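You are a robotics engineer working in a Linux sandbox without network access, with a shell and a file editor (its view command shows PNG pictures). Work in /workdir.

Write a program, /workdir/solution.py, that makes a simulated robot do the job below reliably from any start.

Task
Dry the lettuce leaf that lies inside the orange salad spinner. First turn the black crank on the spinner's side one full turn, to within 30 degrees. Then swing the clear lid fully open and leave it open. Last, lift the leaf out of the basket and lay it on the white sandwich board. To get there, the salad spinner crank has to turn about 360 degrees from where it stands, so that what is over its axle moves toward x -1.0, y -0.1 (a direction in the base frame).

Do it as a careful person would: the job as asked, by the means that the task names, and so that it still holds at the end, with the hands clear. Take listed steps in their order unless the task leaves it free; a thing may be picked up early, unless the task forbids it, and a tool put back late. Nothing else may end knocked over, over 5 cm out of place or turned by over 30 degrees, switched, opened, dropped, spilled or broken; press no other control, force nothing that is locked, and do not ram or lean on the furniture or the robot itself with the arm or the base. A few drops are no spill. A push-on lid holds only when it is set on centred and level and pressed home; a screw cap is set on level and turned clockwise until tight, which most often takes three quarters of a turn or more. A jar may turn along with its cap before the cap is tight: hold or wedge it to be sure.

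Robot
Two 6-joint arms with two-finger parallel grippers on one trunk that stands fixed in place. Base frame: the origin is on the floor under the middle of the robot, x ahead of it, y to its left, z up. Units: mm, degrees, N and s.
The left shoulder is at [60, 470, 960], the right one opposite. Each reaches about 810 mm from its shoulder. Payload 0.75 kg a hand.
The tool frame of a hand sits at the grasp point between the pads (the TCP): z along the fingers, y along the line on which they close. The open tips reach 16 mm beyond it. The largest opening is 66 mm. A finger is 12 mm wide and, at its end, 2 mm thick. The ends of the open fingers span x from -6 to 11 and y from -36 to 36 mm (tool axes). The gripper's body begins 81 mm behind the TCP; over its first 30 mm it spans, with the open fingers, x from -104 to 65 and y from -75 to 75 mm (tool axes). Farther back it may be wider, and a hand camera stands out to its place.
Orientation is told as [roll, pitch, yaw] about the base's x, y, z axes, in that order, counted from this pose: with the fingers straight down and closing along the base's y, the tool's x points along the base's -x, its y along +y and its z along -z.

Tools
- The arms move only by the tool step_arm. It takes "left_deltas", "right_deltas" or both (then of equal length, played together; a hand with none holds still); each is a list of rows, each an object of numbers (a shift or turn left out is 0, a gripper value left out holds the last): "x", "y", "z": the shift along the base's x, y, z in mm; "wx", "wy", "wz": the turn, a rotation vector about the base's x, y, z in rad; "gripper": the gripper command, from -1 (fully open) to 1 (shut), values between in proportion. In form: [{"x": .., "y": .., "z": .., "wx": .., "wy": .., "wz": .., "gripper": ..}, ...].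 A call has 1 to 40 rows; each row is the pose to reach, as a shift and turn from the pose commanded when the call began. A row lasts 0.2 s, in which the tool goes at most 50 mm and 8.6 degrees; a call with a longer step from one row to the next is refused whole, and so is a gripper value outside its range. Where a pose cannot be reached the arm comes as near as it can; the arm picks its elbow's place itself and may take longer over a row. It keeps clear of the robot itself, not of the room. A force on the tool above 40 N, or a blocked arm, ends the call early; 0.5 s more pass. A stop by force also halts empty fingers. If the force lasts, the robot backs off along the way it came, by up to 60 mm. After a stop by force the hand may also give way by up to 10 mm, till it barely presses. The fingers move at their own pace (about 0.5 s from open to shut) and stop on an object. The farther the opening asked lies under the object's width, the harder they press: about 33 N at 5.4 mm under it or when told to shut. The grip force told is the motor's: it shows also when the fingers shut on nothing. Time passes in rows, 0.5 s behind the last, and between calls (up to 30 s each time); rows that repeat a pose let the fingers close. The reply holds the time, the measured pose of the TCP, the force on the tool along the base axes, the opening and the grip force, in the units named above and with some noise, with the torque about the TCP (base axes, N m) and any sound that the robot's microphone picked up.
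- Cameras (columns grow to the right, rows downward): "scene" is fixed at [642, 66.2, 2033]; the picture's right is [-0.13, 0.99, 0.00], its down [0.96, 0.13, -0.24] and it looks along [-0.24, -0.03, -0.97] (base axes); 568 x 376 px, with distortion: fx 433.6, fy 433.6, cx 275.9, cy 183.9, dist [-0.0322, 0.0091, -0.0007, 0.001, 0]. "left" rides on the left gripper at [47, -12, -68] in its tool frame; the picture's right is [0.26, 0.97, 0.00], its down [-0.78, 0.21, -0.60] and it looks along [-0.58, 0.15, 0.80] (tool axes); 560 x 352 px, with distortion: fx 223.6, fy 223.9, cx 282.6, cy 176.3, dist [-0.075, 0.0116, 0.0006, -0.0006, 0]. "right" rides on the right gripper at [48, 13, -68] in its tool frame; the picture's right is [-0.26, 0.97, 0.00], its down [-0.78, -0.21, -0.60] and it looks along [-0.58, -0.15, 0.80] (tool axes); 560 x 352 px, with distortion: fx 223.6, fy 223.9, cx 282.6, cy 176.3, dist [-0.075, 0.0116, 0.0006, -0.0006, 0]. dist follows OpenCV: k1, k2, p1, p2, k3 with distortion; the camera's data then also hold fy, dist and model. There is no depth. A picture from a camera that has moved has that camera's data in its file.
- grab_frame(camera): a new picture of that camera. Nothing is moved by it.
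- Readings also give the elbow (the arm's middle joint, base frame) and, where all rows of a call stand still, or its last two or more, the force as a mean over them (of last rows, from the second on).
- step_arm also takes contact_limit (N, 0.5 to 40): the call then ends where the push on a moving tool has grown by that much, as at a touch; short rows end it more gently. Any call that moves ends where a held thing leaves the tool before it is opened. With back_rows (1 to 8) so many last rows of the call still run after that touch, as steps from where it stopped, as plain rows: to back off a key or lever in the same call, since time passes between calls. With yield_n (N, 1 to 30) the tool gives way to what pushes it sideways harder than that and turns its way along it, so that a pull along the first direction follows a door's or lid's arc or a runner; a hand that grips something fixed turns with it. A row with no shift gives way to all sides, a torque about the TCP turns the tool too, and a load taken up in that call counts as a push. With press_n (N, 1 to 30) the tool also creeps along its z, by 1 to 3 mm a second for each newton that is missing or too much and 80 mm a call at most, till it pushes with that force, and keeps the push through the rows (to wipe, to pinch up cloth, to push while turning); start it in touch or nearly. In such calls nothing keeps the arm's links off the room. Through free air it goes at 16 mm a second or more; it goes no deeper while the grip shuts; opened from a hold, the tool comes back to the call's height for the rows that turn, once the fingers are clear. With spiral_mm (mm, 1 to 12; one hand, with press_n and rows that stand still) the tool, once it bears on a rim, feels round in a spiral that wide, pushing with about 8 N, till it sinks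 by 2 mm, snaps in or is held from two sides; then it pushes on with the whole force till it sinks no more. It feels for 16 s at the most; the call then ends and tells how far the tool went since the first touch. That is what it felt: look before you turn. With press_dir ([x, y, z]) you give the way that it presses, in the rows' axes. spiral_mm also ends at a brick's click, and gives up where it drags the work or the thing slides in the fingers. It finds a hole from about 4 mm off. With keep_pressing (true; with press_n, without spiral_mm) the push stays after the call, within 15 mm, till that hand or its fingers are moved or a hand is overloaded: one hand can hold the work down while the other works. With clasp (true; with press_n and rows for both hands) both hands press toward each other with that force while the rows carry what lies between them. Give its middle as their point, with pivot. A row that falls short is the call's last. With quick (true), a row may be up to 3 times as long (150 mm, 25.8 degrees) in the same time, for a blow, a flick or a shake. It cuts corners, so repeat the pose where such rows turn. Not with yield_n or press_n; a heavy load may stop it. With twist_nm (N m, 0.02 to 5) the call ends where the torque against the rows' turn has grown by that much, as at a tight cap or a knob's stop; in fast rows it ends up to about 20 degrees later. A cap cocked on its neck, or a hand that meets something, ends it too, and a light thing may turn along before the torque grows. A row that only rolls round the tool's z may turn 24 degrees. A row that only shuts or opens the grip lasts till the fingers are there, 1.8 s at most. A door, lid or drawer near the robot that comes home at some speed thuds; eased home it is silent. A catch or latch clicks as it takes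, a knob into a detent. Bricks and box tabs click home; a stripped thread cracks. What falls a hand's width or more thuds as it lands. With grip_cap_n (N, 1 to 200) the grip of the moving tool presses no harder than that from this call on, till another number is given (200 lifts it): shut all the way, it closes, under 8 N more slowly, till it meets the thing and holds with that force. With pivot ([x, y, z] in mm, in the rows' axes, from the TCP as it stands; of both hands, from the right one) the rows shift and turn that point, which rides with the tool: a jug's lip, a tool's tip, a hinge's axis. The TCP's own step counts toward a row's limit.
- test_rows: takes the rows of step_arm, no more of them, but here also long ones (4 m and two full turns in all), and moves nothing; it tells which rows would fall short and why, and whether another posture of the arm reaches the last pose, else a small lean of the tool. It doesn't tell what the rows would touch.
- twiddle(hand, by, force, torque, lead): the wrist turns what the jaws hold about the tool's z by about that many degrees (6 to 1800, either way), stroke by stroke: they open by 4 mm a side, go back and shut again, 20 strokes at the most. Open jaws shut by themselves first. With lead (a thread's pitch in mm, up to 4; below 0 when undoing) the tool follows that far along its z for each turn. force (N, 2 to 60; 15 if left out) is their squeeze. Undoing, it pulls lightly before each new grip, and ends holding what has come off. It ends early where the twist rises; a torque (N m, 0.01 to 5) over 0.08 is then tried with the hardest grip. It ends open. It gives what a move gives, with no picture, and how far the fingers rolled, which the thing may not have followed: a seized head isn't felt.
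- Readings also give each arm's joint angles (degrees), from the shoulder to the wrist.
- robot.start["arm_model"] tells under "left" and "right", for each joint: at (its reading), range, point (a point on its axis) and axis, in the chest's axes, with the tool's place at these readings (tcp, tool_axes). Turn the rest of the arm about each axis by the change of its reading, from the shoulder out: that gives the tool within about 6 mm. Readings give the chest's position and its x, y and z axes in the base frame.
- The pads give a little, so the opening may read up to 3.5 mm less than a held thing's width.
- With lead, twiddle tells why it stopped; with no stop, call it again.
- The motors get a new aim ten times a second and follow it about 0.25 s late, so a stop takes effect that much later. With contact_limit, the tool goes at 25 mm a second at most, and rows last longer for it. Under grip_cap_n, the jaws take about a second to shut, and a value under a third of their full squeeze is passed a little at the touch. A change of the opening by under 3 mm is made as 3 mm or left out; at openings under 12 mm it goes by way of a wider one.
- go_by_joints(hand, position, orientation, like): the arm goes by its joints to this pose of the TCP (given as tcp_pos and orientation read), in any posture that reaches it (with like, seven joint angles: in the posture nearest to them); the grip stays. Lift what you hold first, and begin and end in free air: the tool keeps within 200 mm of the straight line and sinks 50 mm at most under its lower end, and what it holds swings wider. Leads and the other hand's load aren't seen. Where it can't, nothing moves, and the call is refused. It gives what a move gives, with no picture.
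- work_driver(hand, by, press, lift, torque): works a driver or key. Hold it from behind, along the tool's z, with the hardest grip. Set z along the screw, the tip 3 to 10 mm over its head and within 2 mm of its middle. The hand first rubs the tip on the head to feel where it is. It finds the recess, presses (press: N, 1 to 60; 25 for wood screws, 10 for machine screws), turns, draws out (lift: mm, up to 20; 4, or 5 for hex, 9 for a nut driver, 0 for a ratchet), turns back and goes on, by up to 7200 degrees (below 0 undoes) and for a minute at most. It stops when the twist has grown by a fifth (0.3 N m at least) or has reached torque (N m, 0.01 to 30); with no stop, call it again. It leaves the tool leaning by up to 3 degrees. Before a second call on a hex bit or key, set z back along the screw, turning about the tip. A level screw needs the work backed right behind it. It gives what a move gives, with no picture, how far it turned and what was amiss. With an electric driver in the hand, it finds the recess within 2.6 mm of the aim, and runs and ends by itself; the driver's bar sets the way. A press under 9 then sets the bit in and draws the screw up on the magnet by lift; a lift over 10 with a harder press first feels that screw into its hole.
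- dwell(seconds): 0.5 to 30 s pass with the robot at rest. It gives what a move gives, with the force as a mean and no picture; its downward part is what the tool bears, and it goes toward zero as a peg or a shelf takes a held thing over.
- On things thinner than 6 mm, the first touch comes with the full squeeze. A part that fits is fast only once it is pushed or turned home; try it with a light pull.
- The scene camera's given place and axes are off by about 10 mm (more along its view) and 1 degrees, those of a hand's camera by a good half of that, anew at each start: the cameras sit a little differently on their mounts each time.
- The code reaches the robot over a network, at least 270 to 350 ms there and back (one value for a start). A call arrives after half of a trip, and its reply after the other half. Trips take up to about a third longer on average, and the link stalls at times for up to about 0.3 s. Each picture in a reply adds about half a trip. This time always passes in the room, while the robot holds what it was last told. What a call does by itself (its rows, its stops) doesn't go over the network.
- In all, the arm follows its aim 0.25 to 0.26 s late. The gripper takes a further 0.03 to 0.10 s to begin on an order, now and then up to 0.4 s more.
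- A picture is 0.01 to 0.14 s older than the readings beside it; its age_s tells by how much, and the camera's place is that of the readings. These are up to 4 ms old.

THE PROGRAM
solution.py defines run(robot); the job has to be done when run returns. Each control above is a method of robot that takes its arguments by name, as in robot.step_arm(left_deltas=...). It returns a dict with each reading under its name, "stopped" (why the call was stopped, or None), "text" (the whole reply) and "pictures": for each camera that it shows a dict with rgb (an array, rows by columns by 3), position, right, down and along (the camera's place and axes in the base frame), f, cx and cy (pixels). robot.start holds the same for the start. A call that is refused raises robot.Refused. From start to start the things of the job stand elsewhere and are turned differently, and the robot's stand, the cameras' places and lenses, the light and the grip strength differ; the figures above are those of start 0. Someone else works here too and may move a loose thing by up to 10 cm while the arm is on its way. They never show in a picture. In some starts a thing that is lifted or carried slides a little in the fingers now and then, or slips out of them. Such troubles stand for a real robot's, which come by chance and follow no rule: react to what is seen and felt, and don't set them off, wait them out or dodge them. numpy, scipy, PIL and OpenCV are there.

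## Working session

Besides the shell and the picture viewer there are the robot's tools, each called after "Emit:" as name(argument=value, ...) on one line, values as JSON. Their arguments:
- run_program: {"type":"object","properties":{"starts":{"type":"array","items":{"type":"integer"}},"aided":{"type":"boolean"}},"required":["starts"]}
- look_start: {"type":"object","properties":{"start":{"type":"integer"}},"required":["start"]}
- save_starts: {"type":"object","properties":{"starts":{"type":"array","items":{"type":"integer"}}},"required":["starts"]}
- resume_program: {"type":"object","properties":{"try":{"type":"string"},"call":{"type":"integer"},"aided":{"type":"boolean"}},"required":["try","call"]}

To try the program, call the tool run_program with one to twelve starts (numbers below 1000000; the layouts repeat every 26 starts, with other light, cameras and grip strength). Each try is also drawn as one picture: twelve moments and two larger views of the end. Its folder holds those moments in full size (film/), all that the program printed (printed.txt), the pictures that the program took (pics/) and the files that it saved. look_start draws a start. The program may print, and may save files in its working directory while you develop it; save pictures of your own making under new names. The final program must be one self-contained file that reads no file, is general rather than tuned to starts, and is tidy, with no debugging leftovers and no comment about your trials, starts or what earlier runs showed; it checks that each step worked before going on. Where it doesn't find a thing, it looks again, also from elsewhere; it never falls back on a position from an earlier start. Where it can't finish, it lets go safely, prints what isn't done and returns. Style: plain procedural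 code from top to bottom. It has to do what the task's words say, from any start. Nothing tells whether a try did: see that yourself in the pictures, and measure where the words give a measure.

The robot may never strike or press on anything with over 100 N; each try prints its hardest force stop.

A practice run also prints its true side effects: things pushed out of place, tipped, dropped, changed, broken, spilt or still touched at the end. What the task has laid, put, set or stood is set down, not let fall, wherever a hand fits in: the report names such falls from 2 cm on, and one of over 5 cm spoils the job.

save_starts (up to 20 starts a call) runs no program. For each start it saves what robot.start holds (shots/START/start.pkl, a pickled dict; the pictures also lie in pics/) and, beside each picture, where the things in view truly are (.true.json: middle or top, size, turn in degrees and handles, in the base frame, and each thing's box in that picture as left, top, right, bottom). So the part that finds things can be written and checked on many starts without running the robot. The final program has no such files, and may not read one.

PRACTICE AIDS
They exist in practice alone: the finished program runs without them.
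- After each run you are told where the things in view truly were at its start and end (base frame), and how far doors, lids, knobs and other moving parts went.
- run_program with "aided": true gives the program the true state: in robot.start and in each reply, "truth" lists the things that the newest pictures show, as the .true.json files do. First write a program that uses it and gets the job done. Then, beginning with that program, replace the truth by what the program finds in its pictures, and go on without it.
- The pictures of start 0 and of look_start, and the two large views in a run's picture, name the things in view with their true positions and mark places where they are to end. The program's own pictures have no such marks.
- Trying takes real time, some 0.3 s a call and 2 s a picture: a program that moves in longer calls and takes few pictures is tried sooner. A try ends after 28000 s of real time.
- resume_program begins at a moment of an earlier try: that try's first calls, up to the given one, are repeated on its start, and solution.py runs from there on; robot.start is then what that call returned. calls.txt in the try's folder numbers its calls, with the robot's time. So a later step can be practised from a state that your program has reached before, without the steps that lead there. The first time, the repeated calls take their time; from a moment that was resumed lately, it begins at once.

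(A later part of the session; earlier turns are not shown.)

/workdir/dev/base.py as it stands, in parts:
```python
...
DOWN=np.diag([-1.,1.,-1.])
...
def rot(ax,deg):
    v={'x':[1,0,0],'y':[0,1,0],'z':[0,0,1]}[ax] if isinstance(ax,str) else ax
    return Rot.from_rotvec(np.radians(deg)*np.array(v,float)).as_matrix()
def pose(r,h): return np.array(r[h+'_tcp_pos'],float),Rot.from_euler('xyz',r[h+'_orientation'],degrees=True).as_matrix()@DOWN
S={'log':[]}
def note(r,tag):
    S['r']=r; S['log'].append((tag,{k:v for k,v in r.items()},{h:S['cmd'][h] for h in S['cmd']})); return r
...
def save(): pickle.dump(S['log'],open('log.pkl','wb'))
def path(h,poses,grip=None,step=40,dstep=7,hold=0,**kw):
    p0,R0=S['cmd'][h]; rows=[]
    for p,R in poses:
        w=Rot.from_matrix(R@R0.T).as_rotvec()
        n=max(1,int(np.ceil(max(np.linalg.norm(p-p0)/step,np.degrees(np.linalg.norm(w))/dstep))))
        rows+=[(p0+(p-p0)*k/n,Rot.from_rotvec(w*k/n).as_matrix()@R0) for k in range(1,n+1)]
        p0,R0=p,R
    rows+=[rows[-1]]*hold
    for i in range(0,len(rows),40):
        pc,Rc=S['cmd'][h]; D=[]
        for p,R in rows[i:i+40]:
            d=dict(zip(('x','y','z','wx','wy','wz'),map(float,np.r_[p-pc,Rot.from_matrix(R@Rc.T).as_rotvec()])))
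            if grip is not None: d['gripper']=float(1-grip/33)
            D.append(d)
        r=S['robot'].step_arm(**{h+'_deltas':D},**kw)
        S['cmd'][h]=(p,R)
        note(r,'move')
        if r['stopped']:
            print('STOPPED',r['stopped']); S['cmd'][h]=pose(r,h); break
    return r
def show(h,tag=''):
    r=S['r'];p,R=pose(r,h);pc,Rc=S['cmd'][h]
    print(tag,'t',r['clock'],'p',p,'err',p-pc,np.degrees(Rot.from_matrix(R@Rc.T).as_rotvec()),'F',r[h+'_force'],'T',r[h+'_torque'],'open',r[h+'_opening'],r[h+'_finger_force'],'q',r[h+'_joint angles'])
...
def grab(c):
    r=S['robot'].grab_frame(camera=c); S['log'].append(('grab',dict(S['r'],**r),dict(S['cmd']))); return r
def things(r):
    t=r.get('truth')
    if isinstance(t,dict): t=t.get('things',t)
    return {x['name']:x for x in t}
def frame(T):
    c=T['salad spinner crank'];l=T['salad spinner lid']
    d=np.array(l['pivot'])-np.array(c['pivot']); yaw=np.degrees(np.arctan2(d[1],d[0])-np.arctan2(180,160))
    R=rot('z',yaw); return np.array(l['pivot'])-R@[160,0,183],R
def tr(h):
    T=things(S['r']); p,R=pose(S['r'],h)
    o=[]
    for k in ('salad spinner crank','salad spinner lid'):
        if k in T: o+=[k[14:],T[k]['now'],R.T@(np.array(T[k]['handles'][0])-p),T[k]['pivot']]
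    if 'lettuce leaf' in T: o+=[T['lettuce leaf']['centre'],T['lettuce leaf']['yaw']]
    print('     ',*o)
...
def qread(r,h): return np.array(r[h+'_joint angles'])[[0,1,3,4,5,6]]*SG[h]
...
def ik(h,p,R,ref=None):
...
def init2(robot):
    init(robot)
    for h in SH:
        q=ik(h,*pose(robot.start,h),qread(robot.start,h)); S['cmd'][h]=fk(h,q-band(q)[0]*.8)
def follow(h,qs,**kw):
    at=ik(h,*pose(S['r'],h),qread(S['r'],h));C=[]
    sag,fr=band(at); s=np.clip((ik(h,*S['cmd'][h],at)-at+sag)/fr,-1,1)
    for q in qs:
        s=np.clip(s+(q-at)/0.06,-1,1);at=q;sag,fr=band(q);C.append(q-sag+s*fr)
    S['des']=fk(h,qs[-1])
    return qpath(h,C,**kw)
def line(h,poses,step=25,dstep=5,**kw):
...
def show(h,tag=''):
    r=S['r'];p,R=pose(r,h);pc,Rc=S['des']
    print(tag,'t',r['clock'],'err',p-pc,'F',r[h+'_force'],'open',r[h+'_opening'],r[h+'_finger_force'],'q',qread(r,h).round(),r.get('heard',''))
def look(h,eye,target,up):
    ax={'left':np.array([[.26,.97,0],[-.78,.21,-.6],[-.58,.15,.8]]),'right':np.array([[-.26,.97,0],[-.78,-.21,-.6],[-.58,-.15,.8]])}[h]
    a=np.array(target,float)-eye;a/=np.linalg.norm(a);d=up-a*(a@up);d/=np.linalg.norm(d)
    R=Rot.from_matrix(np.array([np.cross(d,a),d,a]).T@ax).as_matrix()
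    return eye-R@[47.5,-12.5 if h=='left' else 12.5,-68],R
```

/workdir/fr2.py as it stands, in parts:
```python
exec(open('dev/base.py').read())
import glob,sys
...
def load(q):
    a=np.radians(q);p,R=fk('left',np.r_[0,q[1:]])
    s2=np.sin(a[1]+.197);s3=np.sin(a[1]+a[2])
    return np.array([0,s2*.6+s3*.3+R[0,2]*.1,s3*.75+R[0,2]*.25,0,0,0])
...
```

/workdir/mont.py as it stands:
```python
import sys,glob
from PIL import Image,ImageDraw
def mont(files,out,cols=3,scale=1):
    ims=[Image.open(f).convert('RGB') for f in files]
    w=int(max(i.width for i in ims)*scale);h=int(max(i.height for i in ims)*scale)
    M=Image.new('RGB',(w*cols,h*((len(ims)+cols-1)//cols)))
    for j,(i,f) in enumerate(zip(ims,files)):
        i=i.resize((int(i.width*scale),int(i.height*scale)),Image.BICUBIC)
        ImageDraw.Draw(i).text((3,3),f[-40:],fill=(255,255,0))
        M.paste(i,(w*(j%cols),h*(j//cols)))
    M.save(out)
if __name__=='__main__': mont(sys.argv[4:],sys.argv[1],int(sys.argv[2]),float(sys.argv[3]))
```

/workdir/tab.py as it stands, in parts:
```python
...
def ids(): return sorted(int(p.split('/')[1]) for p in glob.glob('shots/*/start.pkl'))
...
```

Emit:
run_program(starts=[6], aided=true)

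```text
start 6: the program ran to its end; ended at 68 s after 43 calls; force stops 1, the hardest at 42 N; side effects: spinner is still touched; picture: runs/010_start6/film.png
truly, at the start (base frame, mm): salad spinner crank middle [429.0, -785.0, 947.0], turned to -0.0 degrees (shut 0.0, open 360.0); salad spinner lid middle [436.0, -576.0, 939.0], turned to -0.0 degrees (shut 0.0, open 100.0); lettuce leaf middle [436.0, -631.0, 789.0], turned -3.0 degrees; board top [429.0, -903.0, 770.0], turned -4.0 degrees; salad spinner basket middle [439.0, -576.0, 815.0], turned to -0.0 degrees (shut 0.0, open 360.0); salad spinner middle [451.0, -589.0, 853.0], turned -93.0 degrees; tomato middle [289.0, -359.0, 784.0], turned -3.0 degrees
truly, at the end (base frame, mm): salad spinner crank middle [420.0, -767.0, 947.0], turned to 0.0 degrees (shut 0.0, open 360.0); salad spinner lid middle [454.0, -561.0, 939.0], turned to -0.0 degrees (shut 0.0, open 100.0); lettuce leaf middle [447.0, -616.0, 789.0], turned -10.0 degrees; board top [429.0, -903.0, 770.0], turned -4.0 degrees; salad spinner middle [467.0, -576.0, 853.0], turned -100.0 degrees; salad spinner basket middle [457.0, -562.0, 815.0], turned to 0.0 degrees (shut 0.0, open 360.0); tomato middle [289.0, -359.0, 784.0], turned -3.0 degrees; sandwich board middle [429.0, -903.0, 764.0], turned -4.0 degrees
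truly, parts that move: salad spinner crank turns from 0 (shut) to 360 (open) degrees: -0 at the start, -0 to -0 on the way, 0 at the end; salad spinner lid turns from 0 (shut) to 100 (open) degrees: -0 at the start, -0 to 8.5 on the way, -0 at the end; salad spinner basket turns from 0 (shut) to 360 (open) degrees: -0 at the start, -0 to 0.1 on the way, 0 at the end
  156.  136.    2. -139.] 
      crank 0.0 [  -7.4 -190.8  149.9] [424.0, -752.0, 892.0] lid -0.0 [39.5  5.8  8. ] [598.0, -585.0, 942.0] [434.0, -627.0, 789.0] -4.0
 t 21.7 err [-21.2  -8.1 -90.6] F [10.2, 0.8, 12.5] open 65.9 0.1 q [ -40.  -29.  176.  151.   51. -163.] 
 t 23.2 err [-39.2  -2.4  -5.8] F [9.9, -2.6, 8.4] open 65.9 0.1 q [ -40.  -29.  176.  151.   51. -163.] 
      crank 0.0 [ -28.6 -175.1  181. ] [424.0, -752.0, 892.0] lid -0.0 [-8.6 21.6 32.9] [598.0, -585.0, 942.0] [434.0, -627.0, 789.0] -4.0
 t 29.5 err [-202.3    5.5 -220.1] F [5.4, -5.3, 14.2] open 0.0 19.9 q [ -40.  -29.  176.  151.   51. -163.] 
      crank 0.0 [ -26.8 -176.6  180.5] [424.0, -752.0, 892.0] lid -0.0 [-9.  20.7 33. ] [598.0, -585.0, 942.0] [434.0, -627.0, 789.0] -4.0
 t 31.4 err [-202.1    5.8 -220.3] F [8.9, -10.0, -3.4] open 65.6 0.1 q [ -40.  -29.  176.  152.   50. -162.] 
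      crank 0.0 [ -30.2 -176.4  180.4] [424.0, -752.0, 892.0] lid -0.0 [-8.9 20.5 32.8] [598.0, -585.0, 942.0] [434.0, -627.0, 789.0] -4.0
 t 32.8 err [-202.1    5.8 -220.3] F [8.1, -11.6, -3.4] open 65.6 0.1 q [ -40.  -29.  176.  152.   50. -162.] 
      crank 0.0 [ -30.2 -176.4  180.4] [424.0, -752.0, 892.0] lid -0.0 [-8.9 20.5 32.8] [598.0, -585.0, 942.0] [434.0, -627.0, 789.0] -4.0
 t 36.6 err [-202.1    5.8 -220.3] F [8.5, -11.2, -3.9] open 65.6 0.1 q [ -40.  -29.  176.  152.   50. -162.] 
      crank 0.0 [ -30.2 -176.4  180.4] [424.0, -752.0, 892.0] lid -0.0 [-8.9 20.5 32.8] [598.0, -585.0, 942.0] [434.0, -627.0, 789.0] -4.0
 t 38.7 err [   0.5 -632.9 -185.1] F [9.2, -11.0, -4.5] open 65.6 0.1 q [ -40.  -29.  176.  152.   50. -162.] 
 t 41.4 err [  5.  233.8 102.5] F [-9.6, 6.7, -21.9] open 65.9 0.0 q [-26.  -5.  45.  -4. 126.   5.] 
STOPPED stopped in row 3 (right hand): the force on the tool passed its limit at 42 N (the readings are from after the stop); the commanded pose is now the measured one
 t 44.0 err [  1.4 -56.9  -3.7] F [-0.5, 2.0, 9.7] open 65.6 0.0 q [ -47.  -14.  172.  157.   62. -168.] 
 t 48.6 err [-4.5 -7.7 -3.5] F [-11.1, 4.3, 4.1] open 65.9 0.6 q [-47. -14. 172. 159.  60. -91.] 
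 t 53.3 err [-2.8 -4.4 -6.4] F [-6.9, 1.1, -19.5] open 65.3 0.0 q [-48. -15. 172. 160.  57. -30.] 
 t 58.0 err [-0.6 -0.8 -6. ] F [-5.3, 6.9, -10.3] open 65.3 0.1 q [-49. -15. 171. 157.  54.  31.] 
 t 62.6 err [ 0.7 -2.8  1.8] F [-7.3, 5.7, 7.7] open 65.6 0.0 q [-51. -15. 170. 154.  54.  91.] thud
 t 67.3 err [ 1.  -2.8 -0.7] F [-5.5, 3.0, -2.0] open 65.9 0.3 q [-52. -14. 170. 152.  54. 150.]
```

```bash
cd /workdir; cat runs/010_start6/printed.txt | head -24 | sed 's/crank.*lid/lid/' | cut -c1-200; python3 mont.py m.png 3 1 $(ls runs/010_start6/pics/*left.png | tail -7) $(ls runs/010_start6/pics/*scene.png | sed -n '3p;5p')
```

```text
 t 3.7 err [1.  1.1 1.8] F [-3.2, -1.0, 8.1] open 65.9 0.0 q [-25. -52. 155.  40.  10. -42.] 
 t 6.4 err [ 0.4 -1.2  1.8] F [1.1, 0.4, 8.4] open 65.9 0.1 q [ -25.  -32.  165.  163.   24. -167.] 
      lid -0.0 [4.  1.4 0.2] [599.0, -583.0, 942.0] [436.0, -631.0, 789.0] -3.0
 t 12.6 err [-108.1    6.5 -153.9] F [-8.6, -0.2, -10.9] open 34.3 12.8 q [ -20.  -39.  157.  141.    2. -143.] 
      lid 8.5 [-0.4  4.8 -2. ] [598.0, -585.0, 942.0] [434.0, -627.0, 789.0] -5.0
 t 14.4 err [-107.4    5.3 -151.5] F [-1.7, -4.5, -9.1] open 65.9 0.0 q [ -20.  -39.  156.  136.    2. -139.] thud
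      lid -0.0 [39.5  5.8  8. ] [598.0, -585.0, 942.0] [434.0, -627.0, 789.0] -4.0
 t 15.7 err [-107.4    5.3 -151.5] F [-2.6, -4.8, -9.6] open 65.9 0.0 q [ -20.  -39.  156.  136.    2. -139.] 
      lid -0.0 [39.5  5.8  8. ] [598.0, -585.0, 942.0] [434.0, -627.0, 789.0] -4.0
 t 19.6 err [-107.4    5.3 -151.5] F [-1.4, -4.9, -8.7] open 65.9 0.0 q [ -20.  -39.  156.  136.    2. -139.] 
      lid -0.0 [39.5  5.8  8. ] [598.0, -585.0, 942.0] [434.0, -627.0, 789.0] -4.0
 t 21.7 err [-21.2  -8.1 -90.6] F [10.2, 0.8, 12.5] open 65.9 0.1 q [ -40.  -29.  176.  151.   51. -163.] 
 t 23.2 err [-39.2  -2.4  -5.8] F [9.9, -2.6, 8.4] open 65.9 0.1 q [ -40.  -29.  176.  151.   51. -163.] 
      lid -0.0 [-8.6 21.6 32.9] [598.0, -585.0, 942.0] [434.0, -627.0, 789.0] -4.0
 t 29.5 err [-202.3    5.5 -220.1] F [5.4, -5.3, 14.2] open 0.0 19.9 q [ -40.  -29.  176.  151.   51. -163.] 
      lid -0.0 [-9.  20.7 33. ] [598.0, -585.0, 942.0] [434.0, -627.0, 789.0] -4.0
 t 31.4 err [-202.1    5.8 -220.3] F [8.9, -10.0, -3.4] open 65.6 0.1 q [ -40.  -29.  176.  152.   50. -162.] 
      lid -0.0 [-8.9 20.5 32.8] [598.0, -585.0, 942.0] [434.0, -627.0, 789.0] -4.0
 t 32.8 err [-202.1    5.8 -220.3] F [8.1, -11.6, -3.4] open 65.6 0.1 q [ -40.  -29.  176.  152.   50. -162.] 
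      lid -0.0 [-8.9 20.5 32.8] [598.0, -585.0, 942.0] [434.0, -627.0, 789.0] -4.0
 t 36.6 err [-202.1    5.8 -220.3] F [8.5, -11.2, -3.9] open 65.6 0.1 q [ -40.  -29.  176.  152.   50. -162.] 
      lid -0.0 [-8.9 20.5 32.8] [598.0, -585.0, 942.0] [434.0, -627.0, 789.0] -4.0
 t 38.7 err [   0.5 -632.9 -185.1] F [9.2, -11.0, -4.5] open 65.6 0.1 q [ -40.  -29.  176.  152.   50. -162.] 
 t 41.4 err [  5.  233.8 102.5] F [-9.6, 6.7, -21.9] open 65.9 0.0 q [-26.  -5.  45.  -4. 126.   5.] 
```

View /workdir/m.png

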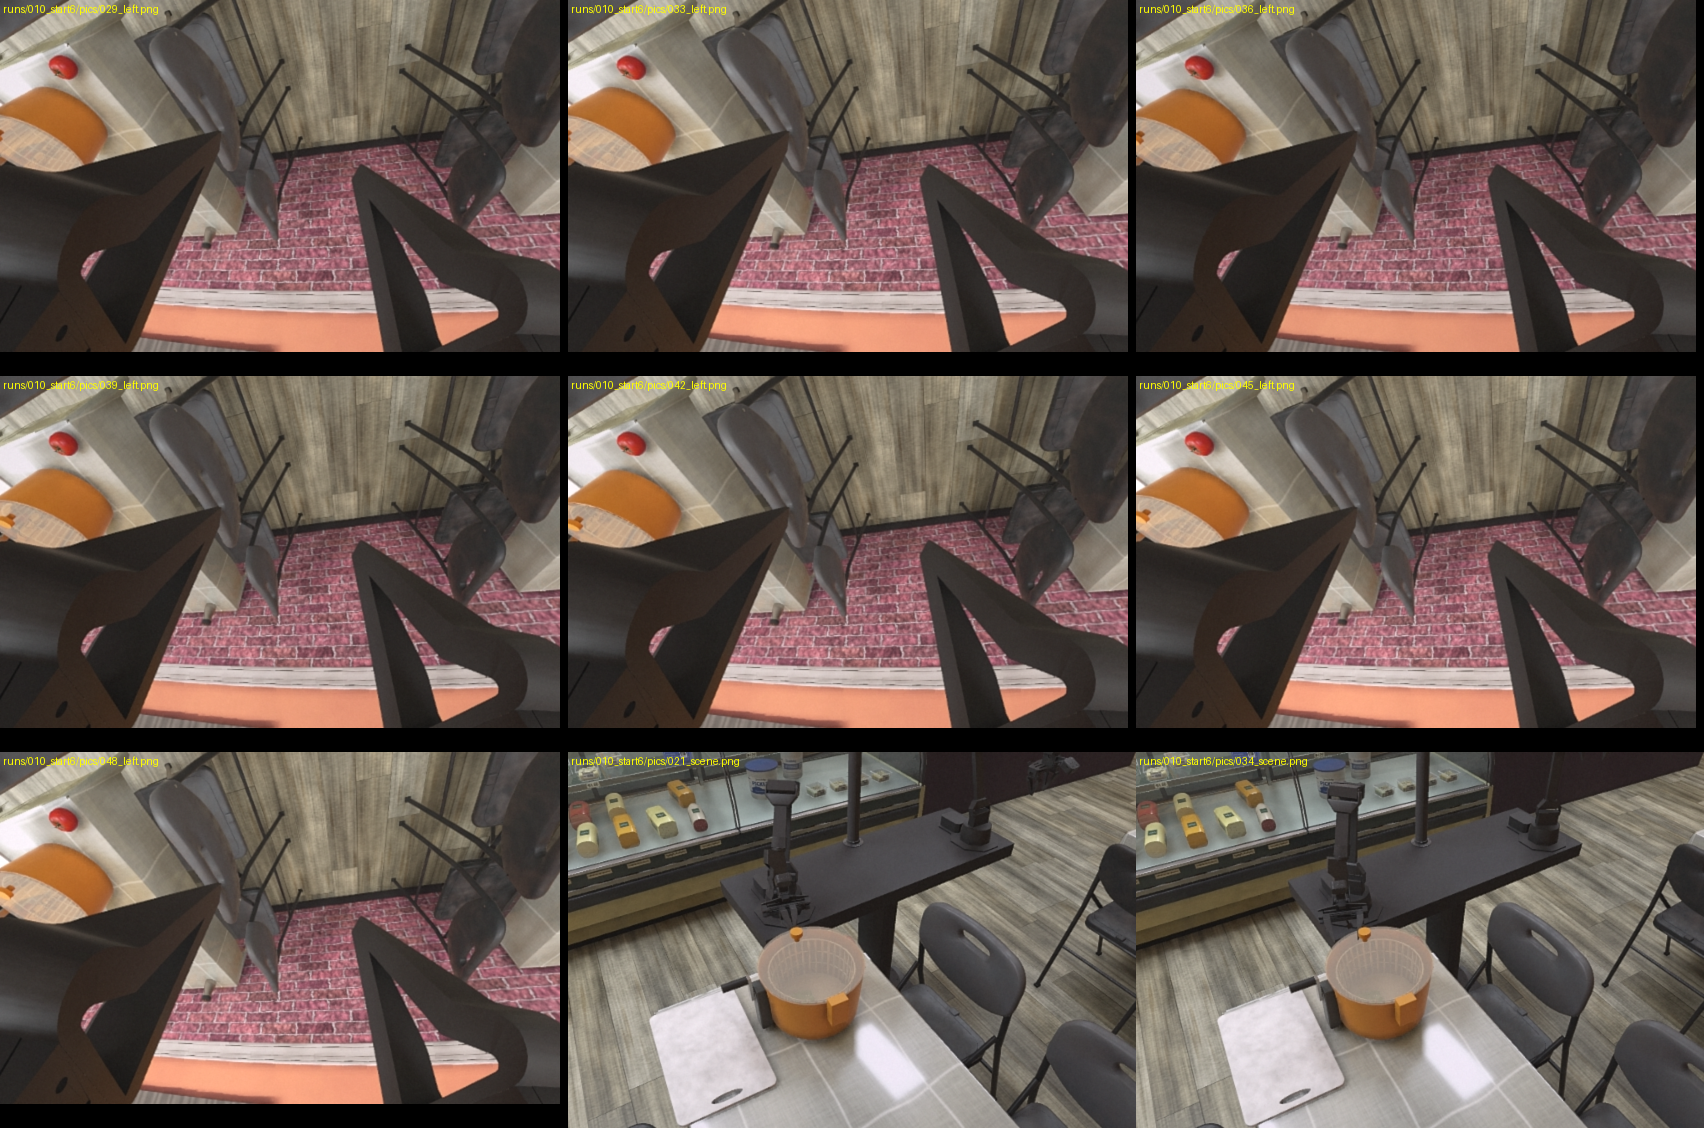

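```bash
cd /workdir; cat > txt.py <<'E'
import pickle,sys
L=pickle.load(open(sys.argv[1]+'/log.pkl','rb'))
for t,r,c in L:
    x=[l for l in r['text'].split('\n') if not l.startswith(('left_','right_','chest','taken','left joints','right joints'))]
    if len(x)>1: print(t,x,[k for k in r if not k.startswith(('left_','right_','chest','left joints','right joints')) and k not in ('stopped','text','clock','truth','pictures')])
E
python3 txt.py runs/010_start6 | head -8 | cut -c1-700
```

```text
move ['clock: 12.6', "right hand out of reach, approached as far as the arm can: row 5 (row 5: the arm can't take that pose from this posture; short by 11.0 mm and 2.0 degrees)"] ['right hand out of reach, approached as far as the arm can']
move ['clock: 14.4', 'heard: thud'] ['heard']
move ['clock: 21.7', 'right hand out of reach, approached as far as the arm can: row 2 (row 2: joint 3 at its end (1 is at the shoulder); short by 11.0 mm and 2.0 degrees)'] ['right hand out of reach, approached as far as the arm can']
move ['clock: 23.2', "right hand out of reach, approached as far as the arm can: row 1 (row 1: the arm would meet the robot's body; short by 45.0 mm and 3.0 degrees)"] ['right hand out of reach, approached as far as the arm can']
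move ['clock: 29.5', 'right hand out of reach, approached as far as the arm can: row 1 (row 1: joint 3 at its end (1 is at the shoulder); short by 26.0 mm and 8.0 degrees)'] ['right hand out of reach, approached as far as the arm can']
move ['clock: 37.7', 'right hand out of reach, approached as far as the arm can: row 1 (row 1: joint 3 at its end (1 is at the shoulder); short by 40.0 mm and 7.0 degrees)'] ['right hand out of reach, approached as far as the arm can']
move ['clock: 38.7', "right hand out of reach, approached as far as the arm can: row 1 (row 1: the arm would meet the robot's body; short by 45.0 mm and 8.0 degrees)"] ['right hand out of reach, approached as far as the arm can']
move ['clock: 41.4', 'left hand out of reach, approached as far as the arm can: row 9 (row 9: joint 5 at its end (1 is at the shoulder); short by 13.0 mm and 2.0 degrees)'] ['left hand out of reach, approached as far as the arm can']
```

```bash
cd /workdir; python3 - <<'E'
s=open('dev/base.py').read()
s=s.replace("""        if r['stopped']:
            print('STOPPED',r['stopped']); S['cmd'][h]=pose(r,h); break""","""        far=[v for k,v in r.items() if 'out of reach' in k]
        if far: print('SHORT',far); save(); raise SystemExit
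        if r['stopped']:
            print('STOPPED',r['stopped']); S['cmd'][h]=pose(r,h); break""")
s+='''
LO=np.array([-100,-70,42,-165,15,-165.]);HI=np.array([100,66,165,165,120,165.])
def margin(q): return np.minimum(q-LO,HI-q).min()
def view(h,eye,target):
    c=[]
    a=np.array(target,float)-eye;a/=np.linalg.norm(a);u=np.cross(a,[.3,.2,1]);u/=np.linalg.norm(u)
    for k in range(0,360,10):
        q=ik(h,*look(h,np.array(eye,float),target,rot(a,k)@u));c.append((min(margin(q),15)-abs(q[5])*.01,q))
    m,q=max(c,key=lambda x:x[0])
    return q if margin(q)>0 else None
def jmove(h,q,**kw):
    q0=qread(S['r'],h);return follow(h,np.linspace(q0,q,int(np.abs(q-q0).max()/4)+2)[1:],**kw)
'''
open('dev/base.py','w').write(s)
exec(s)
O=np.array([470,101,746.]);F=rot('z',5.7)
for yaw,pit,k in [(-25,-45,.5),(-40,-60,.7),(-60,-60,.9),(-70,-65,1)]:
  R=F@rot('z',yaw)@rot('y',pit)@DOWN
  L=lambda a:(O+F@(np.array([160,0,183])+rot('y',a)@[-260,0,29]),F@rot('y',a*k)@F.T@R)
  print(yaw,pit,[ik('left',*L(a)).round() for a in (0,20,40,55,65)])
R=rot('x',80)@rot('z',90)@DOWN
P=np.array([350,60,1200.]);print(ik('right',P,R))
for e in [(350,60,1400),(200,50,1330),(180,60,1250),(250,200,1250)]: print(view('left',e,P-R[:,2]*70))
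E
```

```text
-25 -45 [array([-62.,  11., 108.,  52.,  37., -79.]), array([-55.,   8.,  90.,  22.,  52., -46.]), array([-46.,  19.,  57.,   6.,  76., -30.]), array([-39.,  41.,  11.,  -3., 105., -25.]), array([-34.,  42.,  11.,  -8., 108., -24.])]
-40 -60 [array([ -59.,    7.,  123.,  108.,   23., -123.]), array([-51.,   1., 105.,  18.,  25., -35.]), array([-41.,  10.,  76.,  -9.,  54., -13.]), array([-33.,  29.,  36., -18.,  83., -15.]), array([-29.,  42.,  11., -24.,  99., -19.])]
-60 -60 [array([ -49.,    6.,  125., -155.,   11.,  158.]), array([-41.,   2., 106., -42.,  29.,  34.]), array([-32.,  13.,  75., -40.,  62.,  16.]), array([-26.,  35.,  31., -44.,  89.,  -3.]), array([-22.,  47.,  11., -50., 101., -15.])]
-70 -65 [array([ -43.,    8.,  126., -130.,   25.,  142.]), array([-36.,   4., 108., -68.,  36.,  63.]), array([-28.,  14.,  79., -55.,  62.,  30.]), array([-23.,  32.,  44., -57.,  83.,   6.]), array([-20.,  49.,  11., -62.,  96., -13.])]
[ 49.   16.3  73.   74.2  42.2 -77.7]
None
[-64.8  -0.2  63.3  -2.1  62.2 -88. ]
[-76.8   7.4  57.6  27.2  80.5 -45.4]
[ -33.   -13.3  118.4 -113.7   66.     0.4]
```

```bash
cd /workdir; cat > dev/e5.py <<'E'
def run(robot):
    init2(robot)
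    O,F=frame(things(robot.start))
    W=lambda *v:O+F@np.array(v,float)
    h='right'
    q=np.array([49,16.3,73,74.2,42.2,-77.7]);jmove(h,q);show(h)
    jmove('left',np.array([-64.8,-.2,63.3,-2.1,62.2,-88]));show('left')
    for k in range(12):
        q[5]=-165+k*30
        jmove(h,q);grab('left')
    jmove(h,np.array([20,0,90,30,50,-60.]))
    h='left'
    for top in (55,):
        R=F@rot('z',-70)@rot('y',-65)@DOWN
        jmove(h,ik(h,W(-100,0,290)-R[:,2]*20,R));show(h);grab(h)
        line(h,[(W(-100,0,212),R)],step=15);show(h);tr(h);grab(h)
        path(h,[S['cmd'][h]],grip=0,hold=3,grip_cap_n=15)
        L=lambda a:(O+F@(np.array([160,0,183])+rot('y',a)@[-260,0,29]),F@rot('y',a)@F.T@R)
        line(h,[L(a) for a in np.linspace(0,top,20)]);show(h);tr(h);grab('scene');grab('right');grab(h)
        path(h,[S['cmd'][h]],grip=66,grip_cap_n=200);show(h);tr(h)
        note(robot.dwell(seconds=.5),'dwell');show(h);tr(h)
        note(robot.dwell(seconds=3),'dwell');show(h);tr(h)
    save()
E
cat dev/base.py dev/e5.py > solution.py
```

```text
(no output)
```

Emit:
run_program(starts=[0], aided=true)

```text
start 0: the program ran to its end; ended at 90 s after 41 calls; force stops 0; side effects: none; picture: runs/011_start0/film.png
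truly, at the start (base frame, mm): salad spinner crank middle [491.0, -107.0, 934.0], turned to -0.0 degrees (shut 0.0, open 360.0); salad spinner lid middle [466.0, 101.0, 926.0], turned to -0.0 degrees (shut 0.0, open 100.0); lettuce leaf middle [475.0, 46.0, 776.0], turned 6.0 degrees; board top [523.0, -229.0, 757.0], turned 7.0 degrees; tomato middle [289.0, 294.0, 771.0], turned 6.0 degrees
truly, at the end (base frame, mm): salad spinner crank middle [491.0, -107.0, 934.0], turned to 0.0 degrees (shut 0.0, open 360.0); salad spinner lid middle [466.0, 100.0, 926.0], turned to -0.0 degrees (shut 0.0, open 100.0); lettuce leaf middle [475.0, 46.0, 776.0], turned 6.0 degrees; board top [523.0, -229.0, 757.0], turned 7.0 degrees; salad spinner middle [483.0, 89.0, 840.0], turned -84.0 degrees; salad spinner basket middle [469.0, 100.0, 802.0], turned to 0.0 degrees (shut 0.0, open 360.0); sandwich board middle [523.0, -229.0, 751.0], turned 7.0 degrees
truly, parts that move: salad spinner crank turns from 0 (shut) to 360 (open) degrees: -0 at the start, -0 to -0 on the way, 0 at the end; salad spinner lid turns from 0 (shut) to 100 (open) degrees: -0 at the start, -0 to 56.9 on the way, -0 at the end; salad spinner basket turns from 0 (shut) to 360 (open) degrees: -0 at the start, -0 to -0 on the way, 0 at the end
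 t 5.0 err [ 0.1 -0.2 -0.4] F [-11.0, -14.9, -6.0] open 66.0 0.1 q [ 49.  16.  73.  74.  42. -78.] 
 t 10.4 err [-0.2  0.5 -0.2] F [-4.3, 10.4, -8.7] open 66.0 0.1 q [-65.  -0.  64.  -2.  62. -88.] 
 t 71.7 err [-0.2 -0.7  1. ] F [10.7, -8.2, -0.3] open 66.0 0.1 q [-42.  -5. 122. -89.  20.  99.] 
 t 74.1 err [-0.2 -0.8 -0. ] F [1.2, -1.8, 5.5] open 66.0 0.1 q [ -43.    8.  126. -129.   25.  142.] 
      crank -0.0 [-91.5  18.1 227.5] [488.0, -78.0, 879.0] lid -0.0 [2.2 0.3 0.1] [629.0, 117.0, 929.0] [475.0, 46.0, 776.0] 6.0
 t 82.7 err [ 0.8 -1.  -8.4] F [-23.7, 7.1, -14.5] open 35.5 15.5 q [-23.  32.  44. -56.  83.   6.] 
      crank 0.0 [ 18.7  58.7 300.2] [488.0, -79.0, 879.0] lid 56.8 [-7.1 -5.6 -7.2] [628.0, 117.0, 929.0] [475.0, 46.0, 776.0] 6.0
 t 85.2 err [ 1.6 -0.5 -6.2] F [-16.1, 6.0, -9.1] open 65.5 0.0 q [-23.  32.  44. -56.  83.   6.] thud
      crank 0.0 [ 21.2  63.4 301. ] [488.0, -79.0, 879.0] lid -0.0 [190.1  78.3 122.4] [628.0, 117.0, 929.0] [475.0, 46.0, 776.0] 6.0
 t 86.5 err [ 1.6 -0.5 -6.2] F [-16.6, 6.8, -9.8] open 65.5 0.0 q [-23.  32.  44. -56.  83.   6.] 
      crank 0.0 [ 21.2  63.4 301. ] [488.0, -79.0, 879.0] lid -0.0 [190.1  78.3 122.4] [628.0, 117.0, 929.0] [475.0, 46.0, 776.0] 6.0
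 t 90.3 err [ 1.6 -0.5 -6.1] F [-16.0, 6.6, -9.3] open 65.5 0.1 q [-23.  32.  44. -56.  83.   6.] 
      crank 0.0 [ 21.2  63.5 301.1] [488.0, -79.0, 879.0] lid -0.0 [190.1  78.4 122.4] [628.0, 117.0, 929.0] [475.0, 46.0, 776.0] 6.0
```

```bash
cd /workdir; d=runs/011_start0; python3 mont.py m.png 3 1 $(ls $d/pics/*left.png | sed -n '2p;4p;5p;7p;8p;10p;11p') $(ls $d/pics/*scene.png | tail -1) $(ls $d/pics/*right.png | tail -1)
```

```text
(no output)
```

View /workdir/m.png

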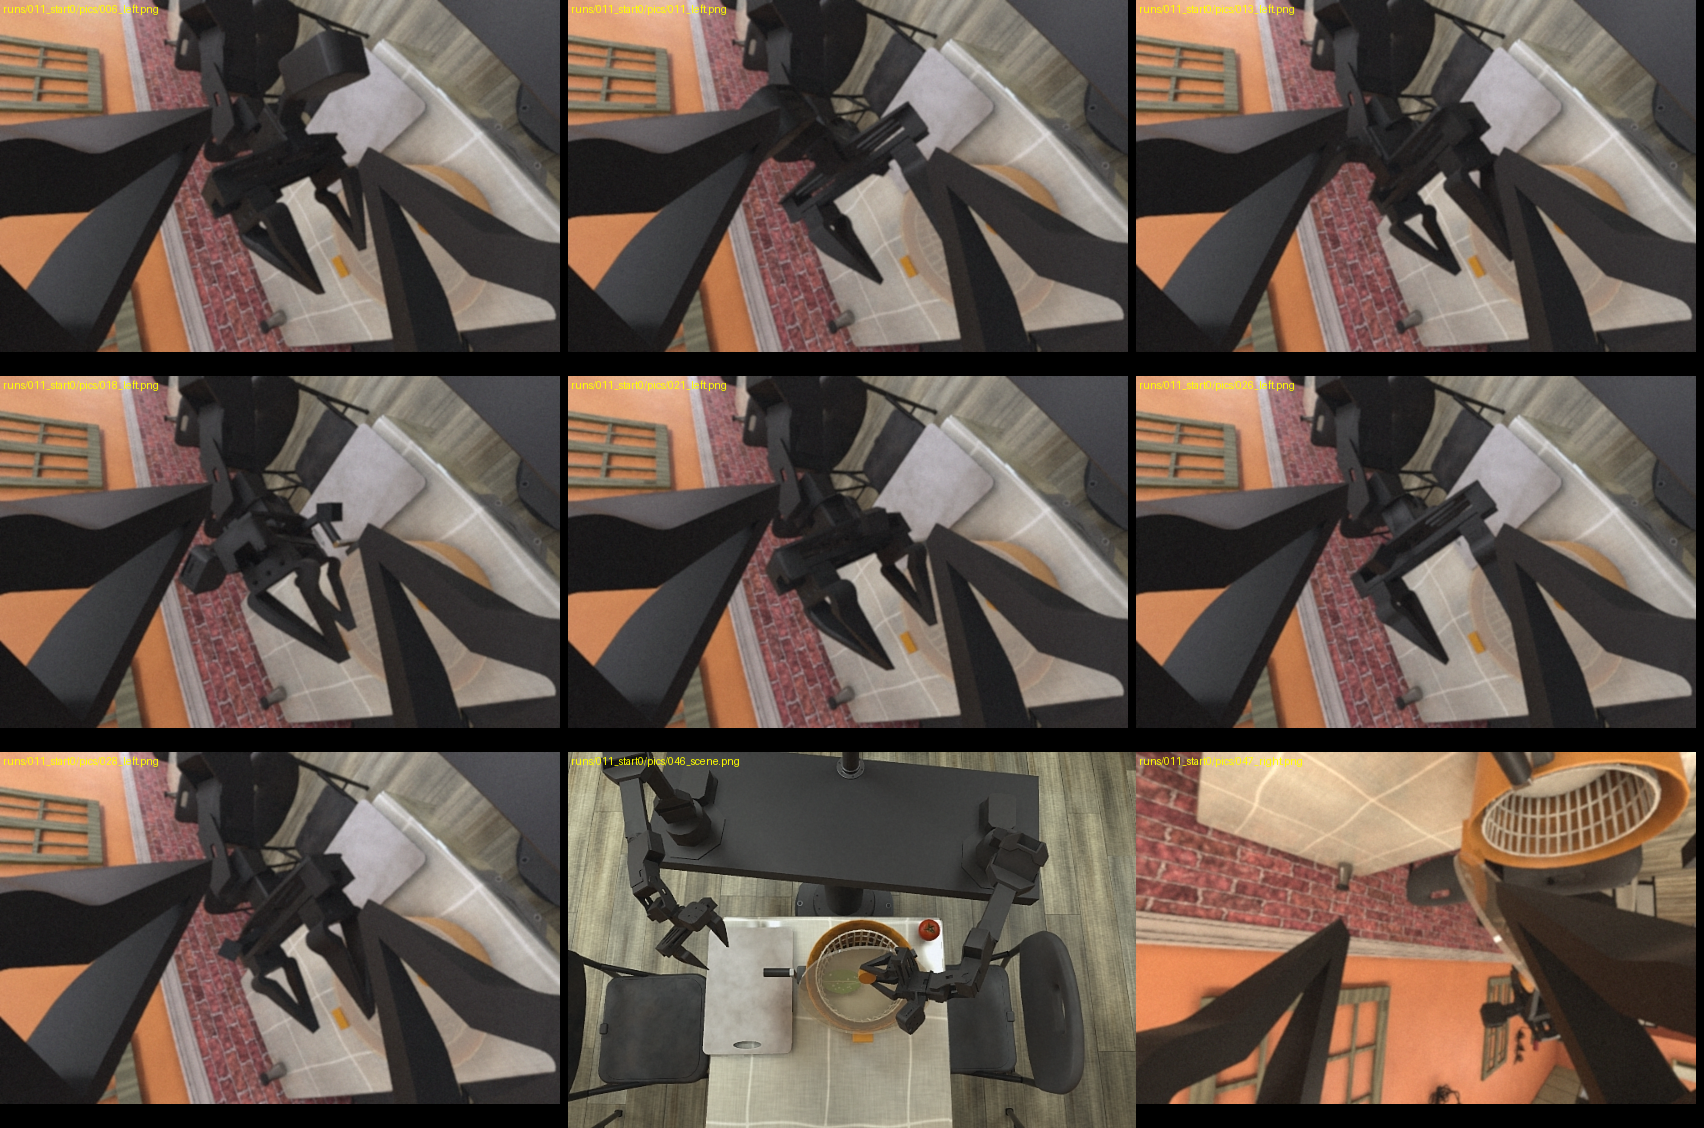

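```bash
cd /workdir; cat > cam.py <<'E'
exec(open('dev/base.py').read())
def axes(p): return Rot.from_matrix(np.array([p['right'],p['down'],p['along']]).T).as_matrix()
def K(p): return np.array([[p['f'],0,p['cx']],[0,p['fy'],p['cy']],[0,0,1]])
def projc(p,X): return cv2.projectPoints(np.array(X,float).reshape(-1,3),np.zeros(3),np.zeros(3),K(p),np.array(p['dist'],float))[0][:,0]
def rayc(p,uv):
    n=cv2.undistortPoints(np.array(uv,float).reshape(-1,1,2),K(p),np.array(p['dist'],float))[:,0];return np.c_[n,np.ones(len(n))]
def shots(d,c):
    return [(r,r['pictures'][c]) for t,r,_ in pickle.load(open(d+'/log.pkl','rb')) if c in r['pictures']]
def intool(r,p,h):
    t,R=pose(r,h);return R.T@(p['position']-t),R.T@axes(p)
E
python3 - <<'E'
exec(open('cam.py').read())
np.set_printoptions(precision=3)
out=[]
for h,k in (('left',4),('right',3)):
    r,p=shots('runs/006_start0',h)[k]
    c,A=intool(r,p,h);print(c,A.T)
    im=cv2.resize((255*(p['rgb']/255.)**.5).astype(np.uint8),None,fx=2.6,fy=2.6,interpolation=cv2.INTER_CUBIC)
    for y in (-33,33):
        for z in range(-50,21,10):
            for x in range(-30,21,10):
                u=(projc(p,(np.array([x,y,z])-c)@A)[0]+.5)*2.6-.5
                cv2.circle(im,tuple(u.astype(int)),3 if x==0 else 2,(255,0,0) if z==0 else (0,255,0) if x==0 else (0,128,255),-1)
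    out.append(im)
cv2.imwrite('m.png',np.vstack(out)[...,::-1])
E
```

```text
[ 48.222 -12.143 -68.485] [[ 0.255  0.967  0.003]
 [-0.776  0.207 -0.596]
 [-0.577  0.15   0.803]]
[ 48.899  13.455 -69.702] [[-0.261  0.965  0.003]
 [-0.775 -0.207 -0.597]
 [-0.576 -0.158  0.802]]
```

View /workdir/m.png

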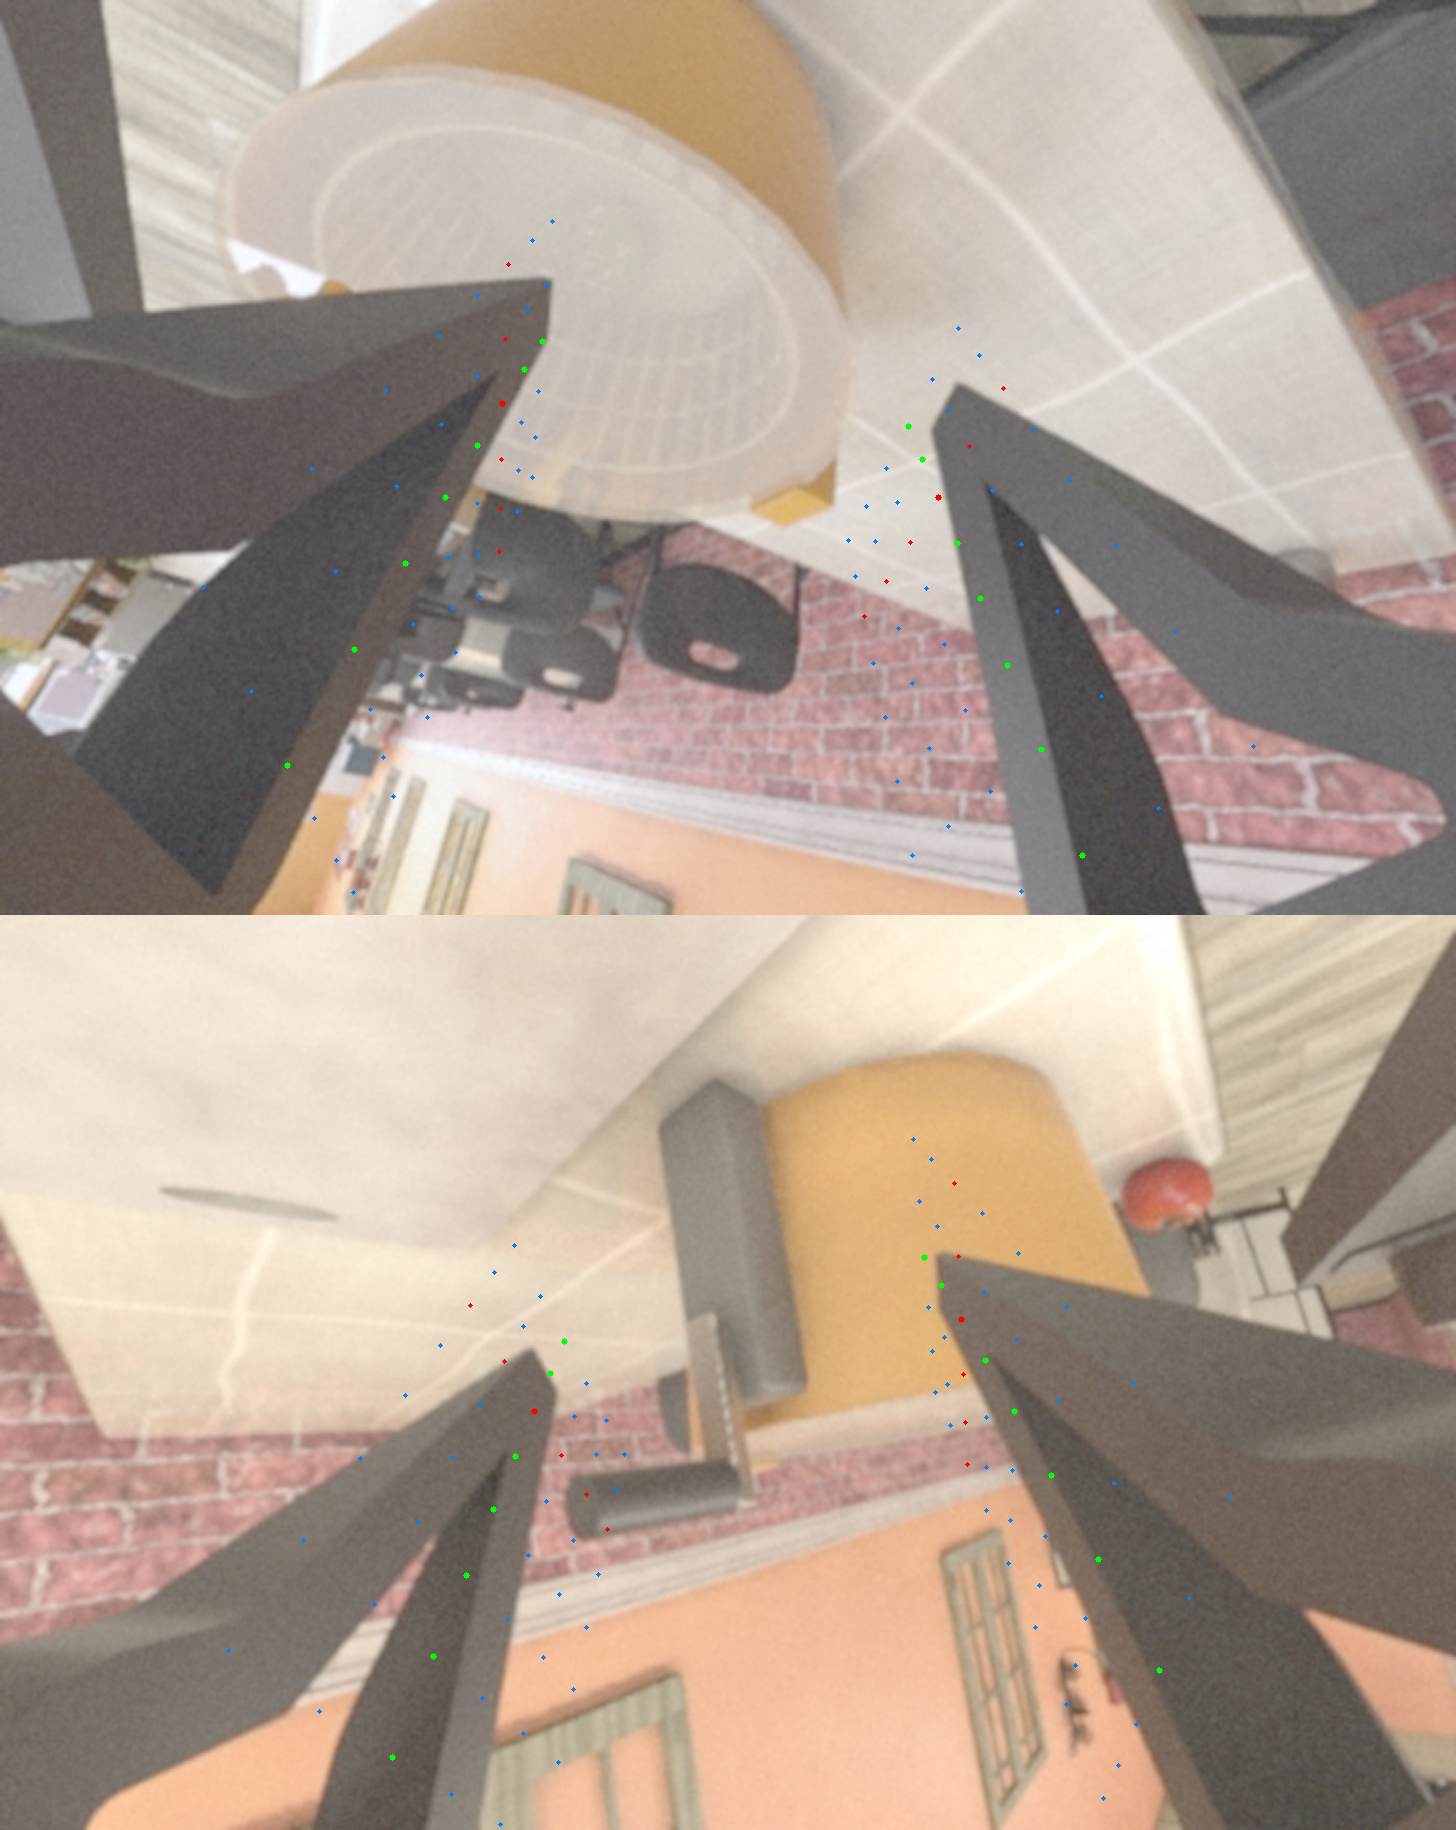

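```bash
cd /workdir; python3 - <<'E'
exec(open('cam.py').read())
from tab import ids
np.set_printoptions(precision=3)
out=[]
for h in ('left','right'):
    I=[];C=[];Rs=[]
    for i in ids():
        r=pickle.load(open(f'shots/{i}/start.pkl','rb'));p=r['pictures'][h]
        c,A=intool(r,p,h);C.append(c);Rs.append(A);I.append(p['rgb'])
    Rs=Rot.from_matrix(Rs);m=Rs.mean()
    print(np.mean(C,0),np.std(C,0),m.as_matrix().T,np.degrees((m.inv()*Rs).as_rotvec().std(0)))
    I=np.array(I);out.append(np.hstack([I.mean(0),np.percentile(I,3,axis=0),np.percentile(I,97,axis=0)]))
    out.append(np.hstack(I[[3,6,17]]))
cv2.imwrite('m.png',np.vstack(out)[...,::-1])
E
```

```text
[ 47.532 -13.391 -68.103] [0.261 0.151 0.263] [[ 0.256  0.967  0.   ]
 [-0.776  0.206 -0.597]
 [-0.577  0.153  0.803]] [0.052 0.064 0.059]
[ 47.88   12.683 -69.41 ] [0.578 0.208 0.79 ] [[-0.256  0.967  0.   ]
 [-0.776 -0.205 -0.597]
 [-0.577 -0.153  0.802]] [0.054 0.065 0.058][ WARN:0@2.420] global loadsave.cpp:1063 imwrite_ Unsupported depth image for selected encoder is fallbacked to CV_8U.
```

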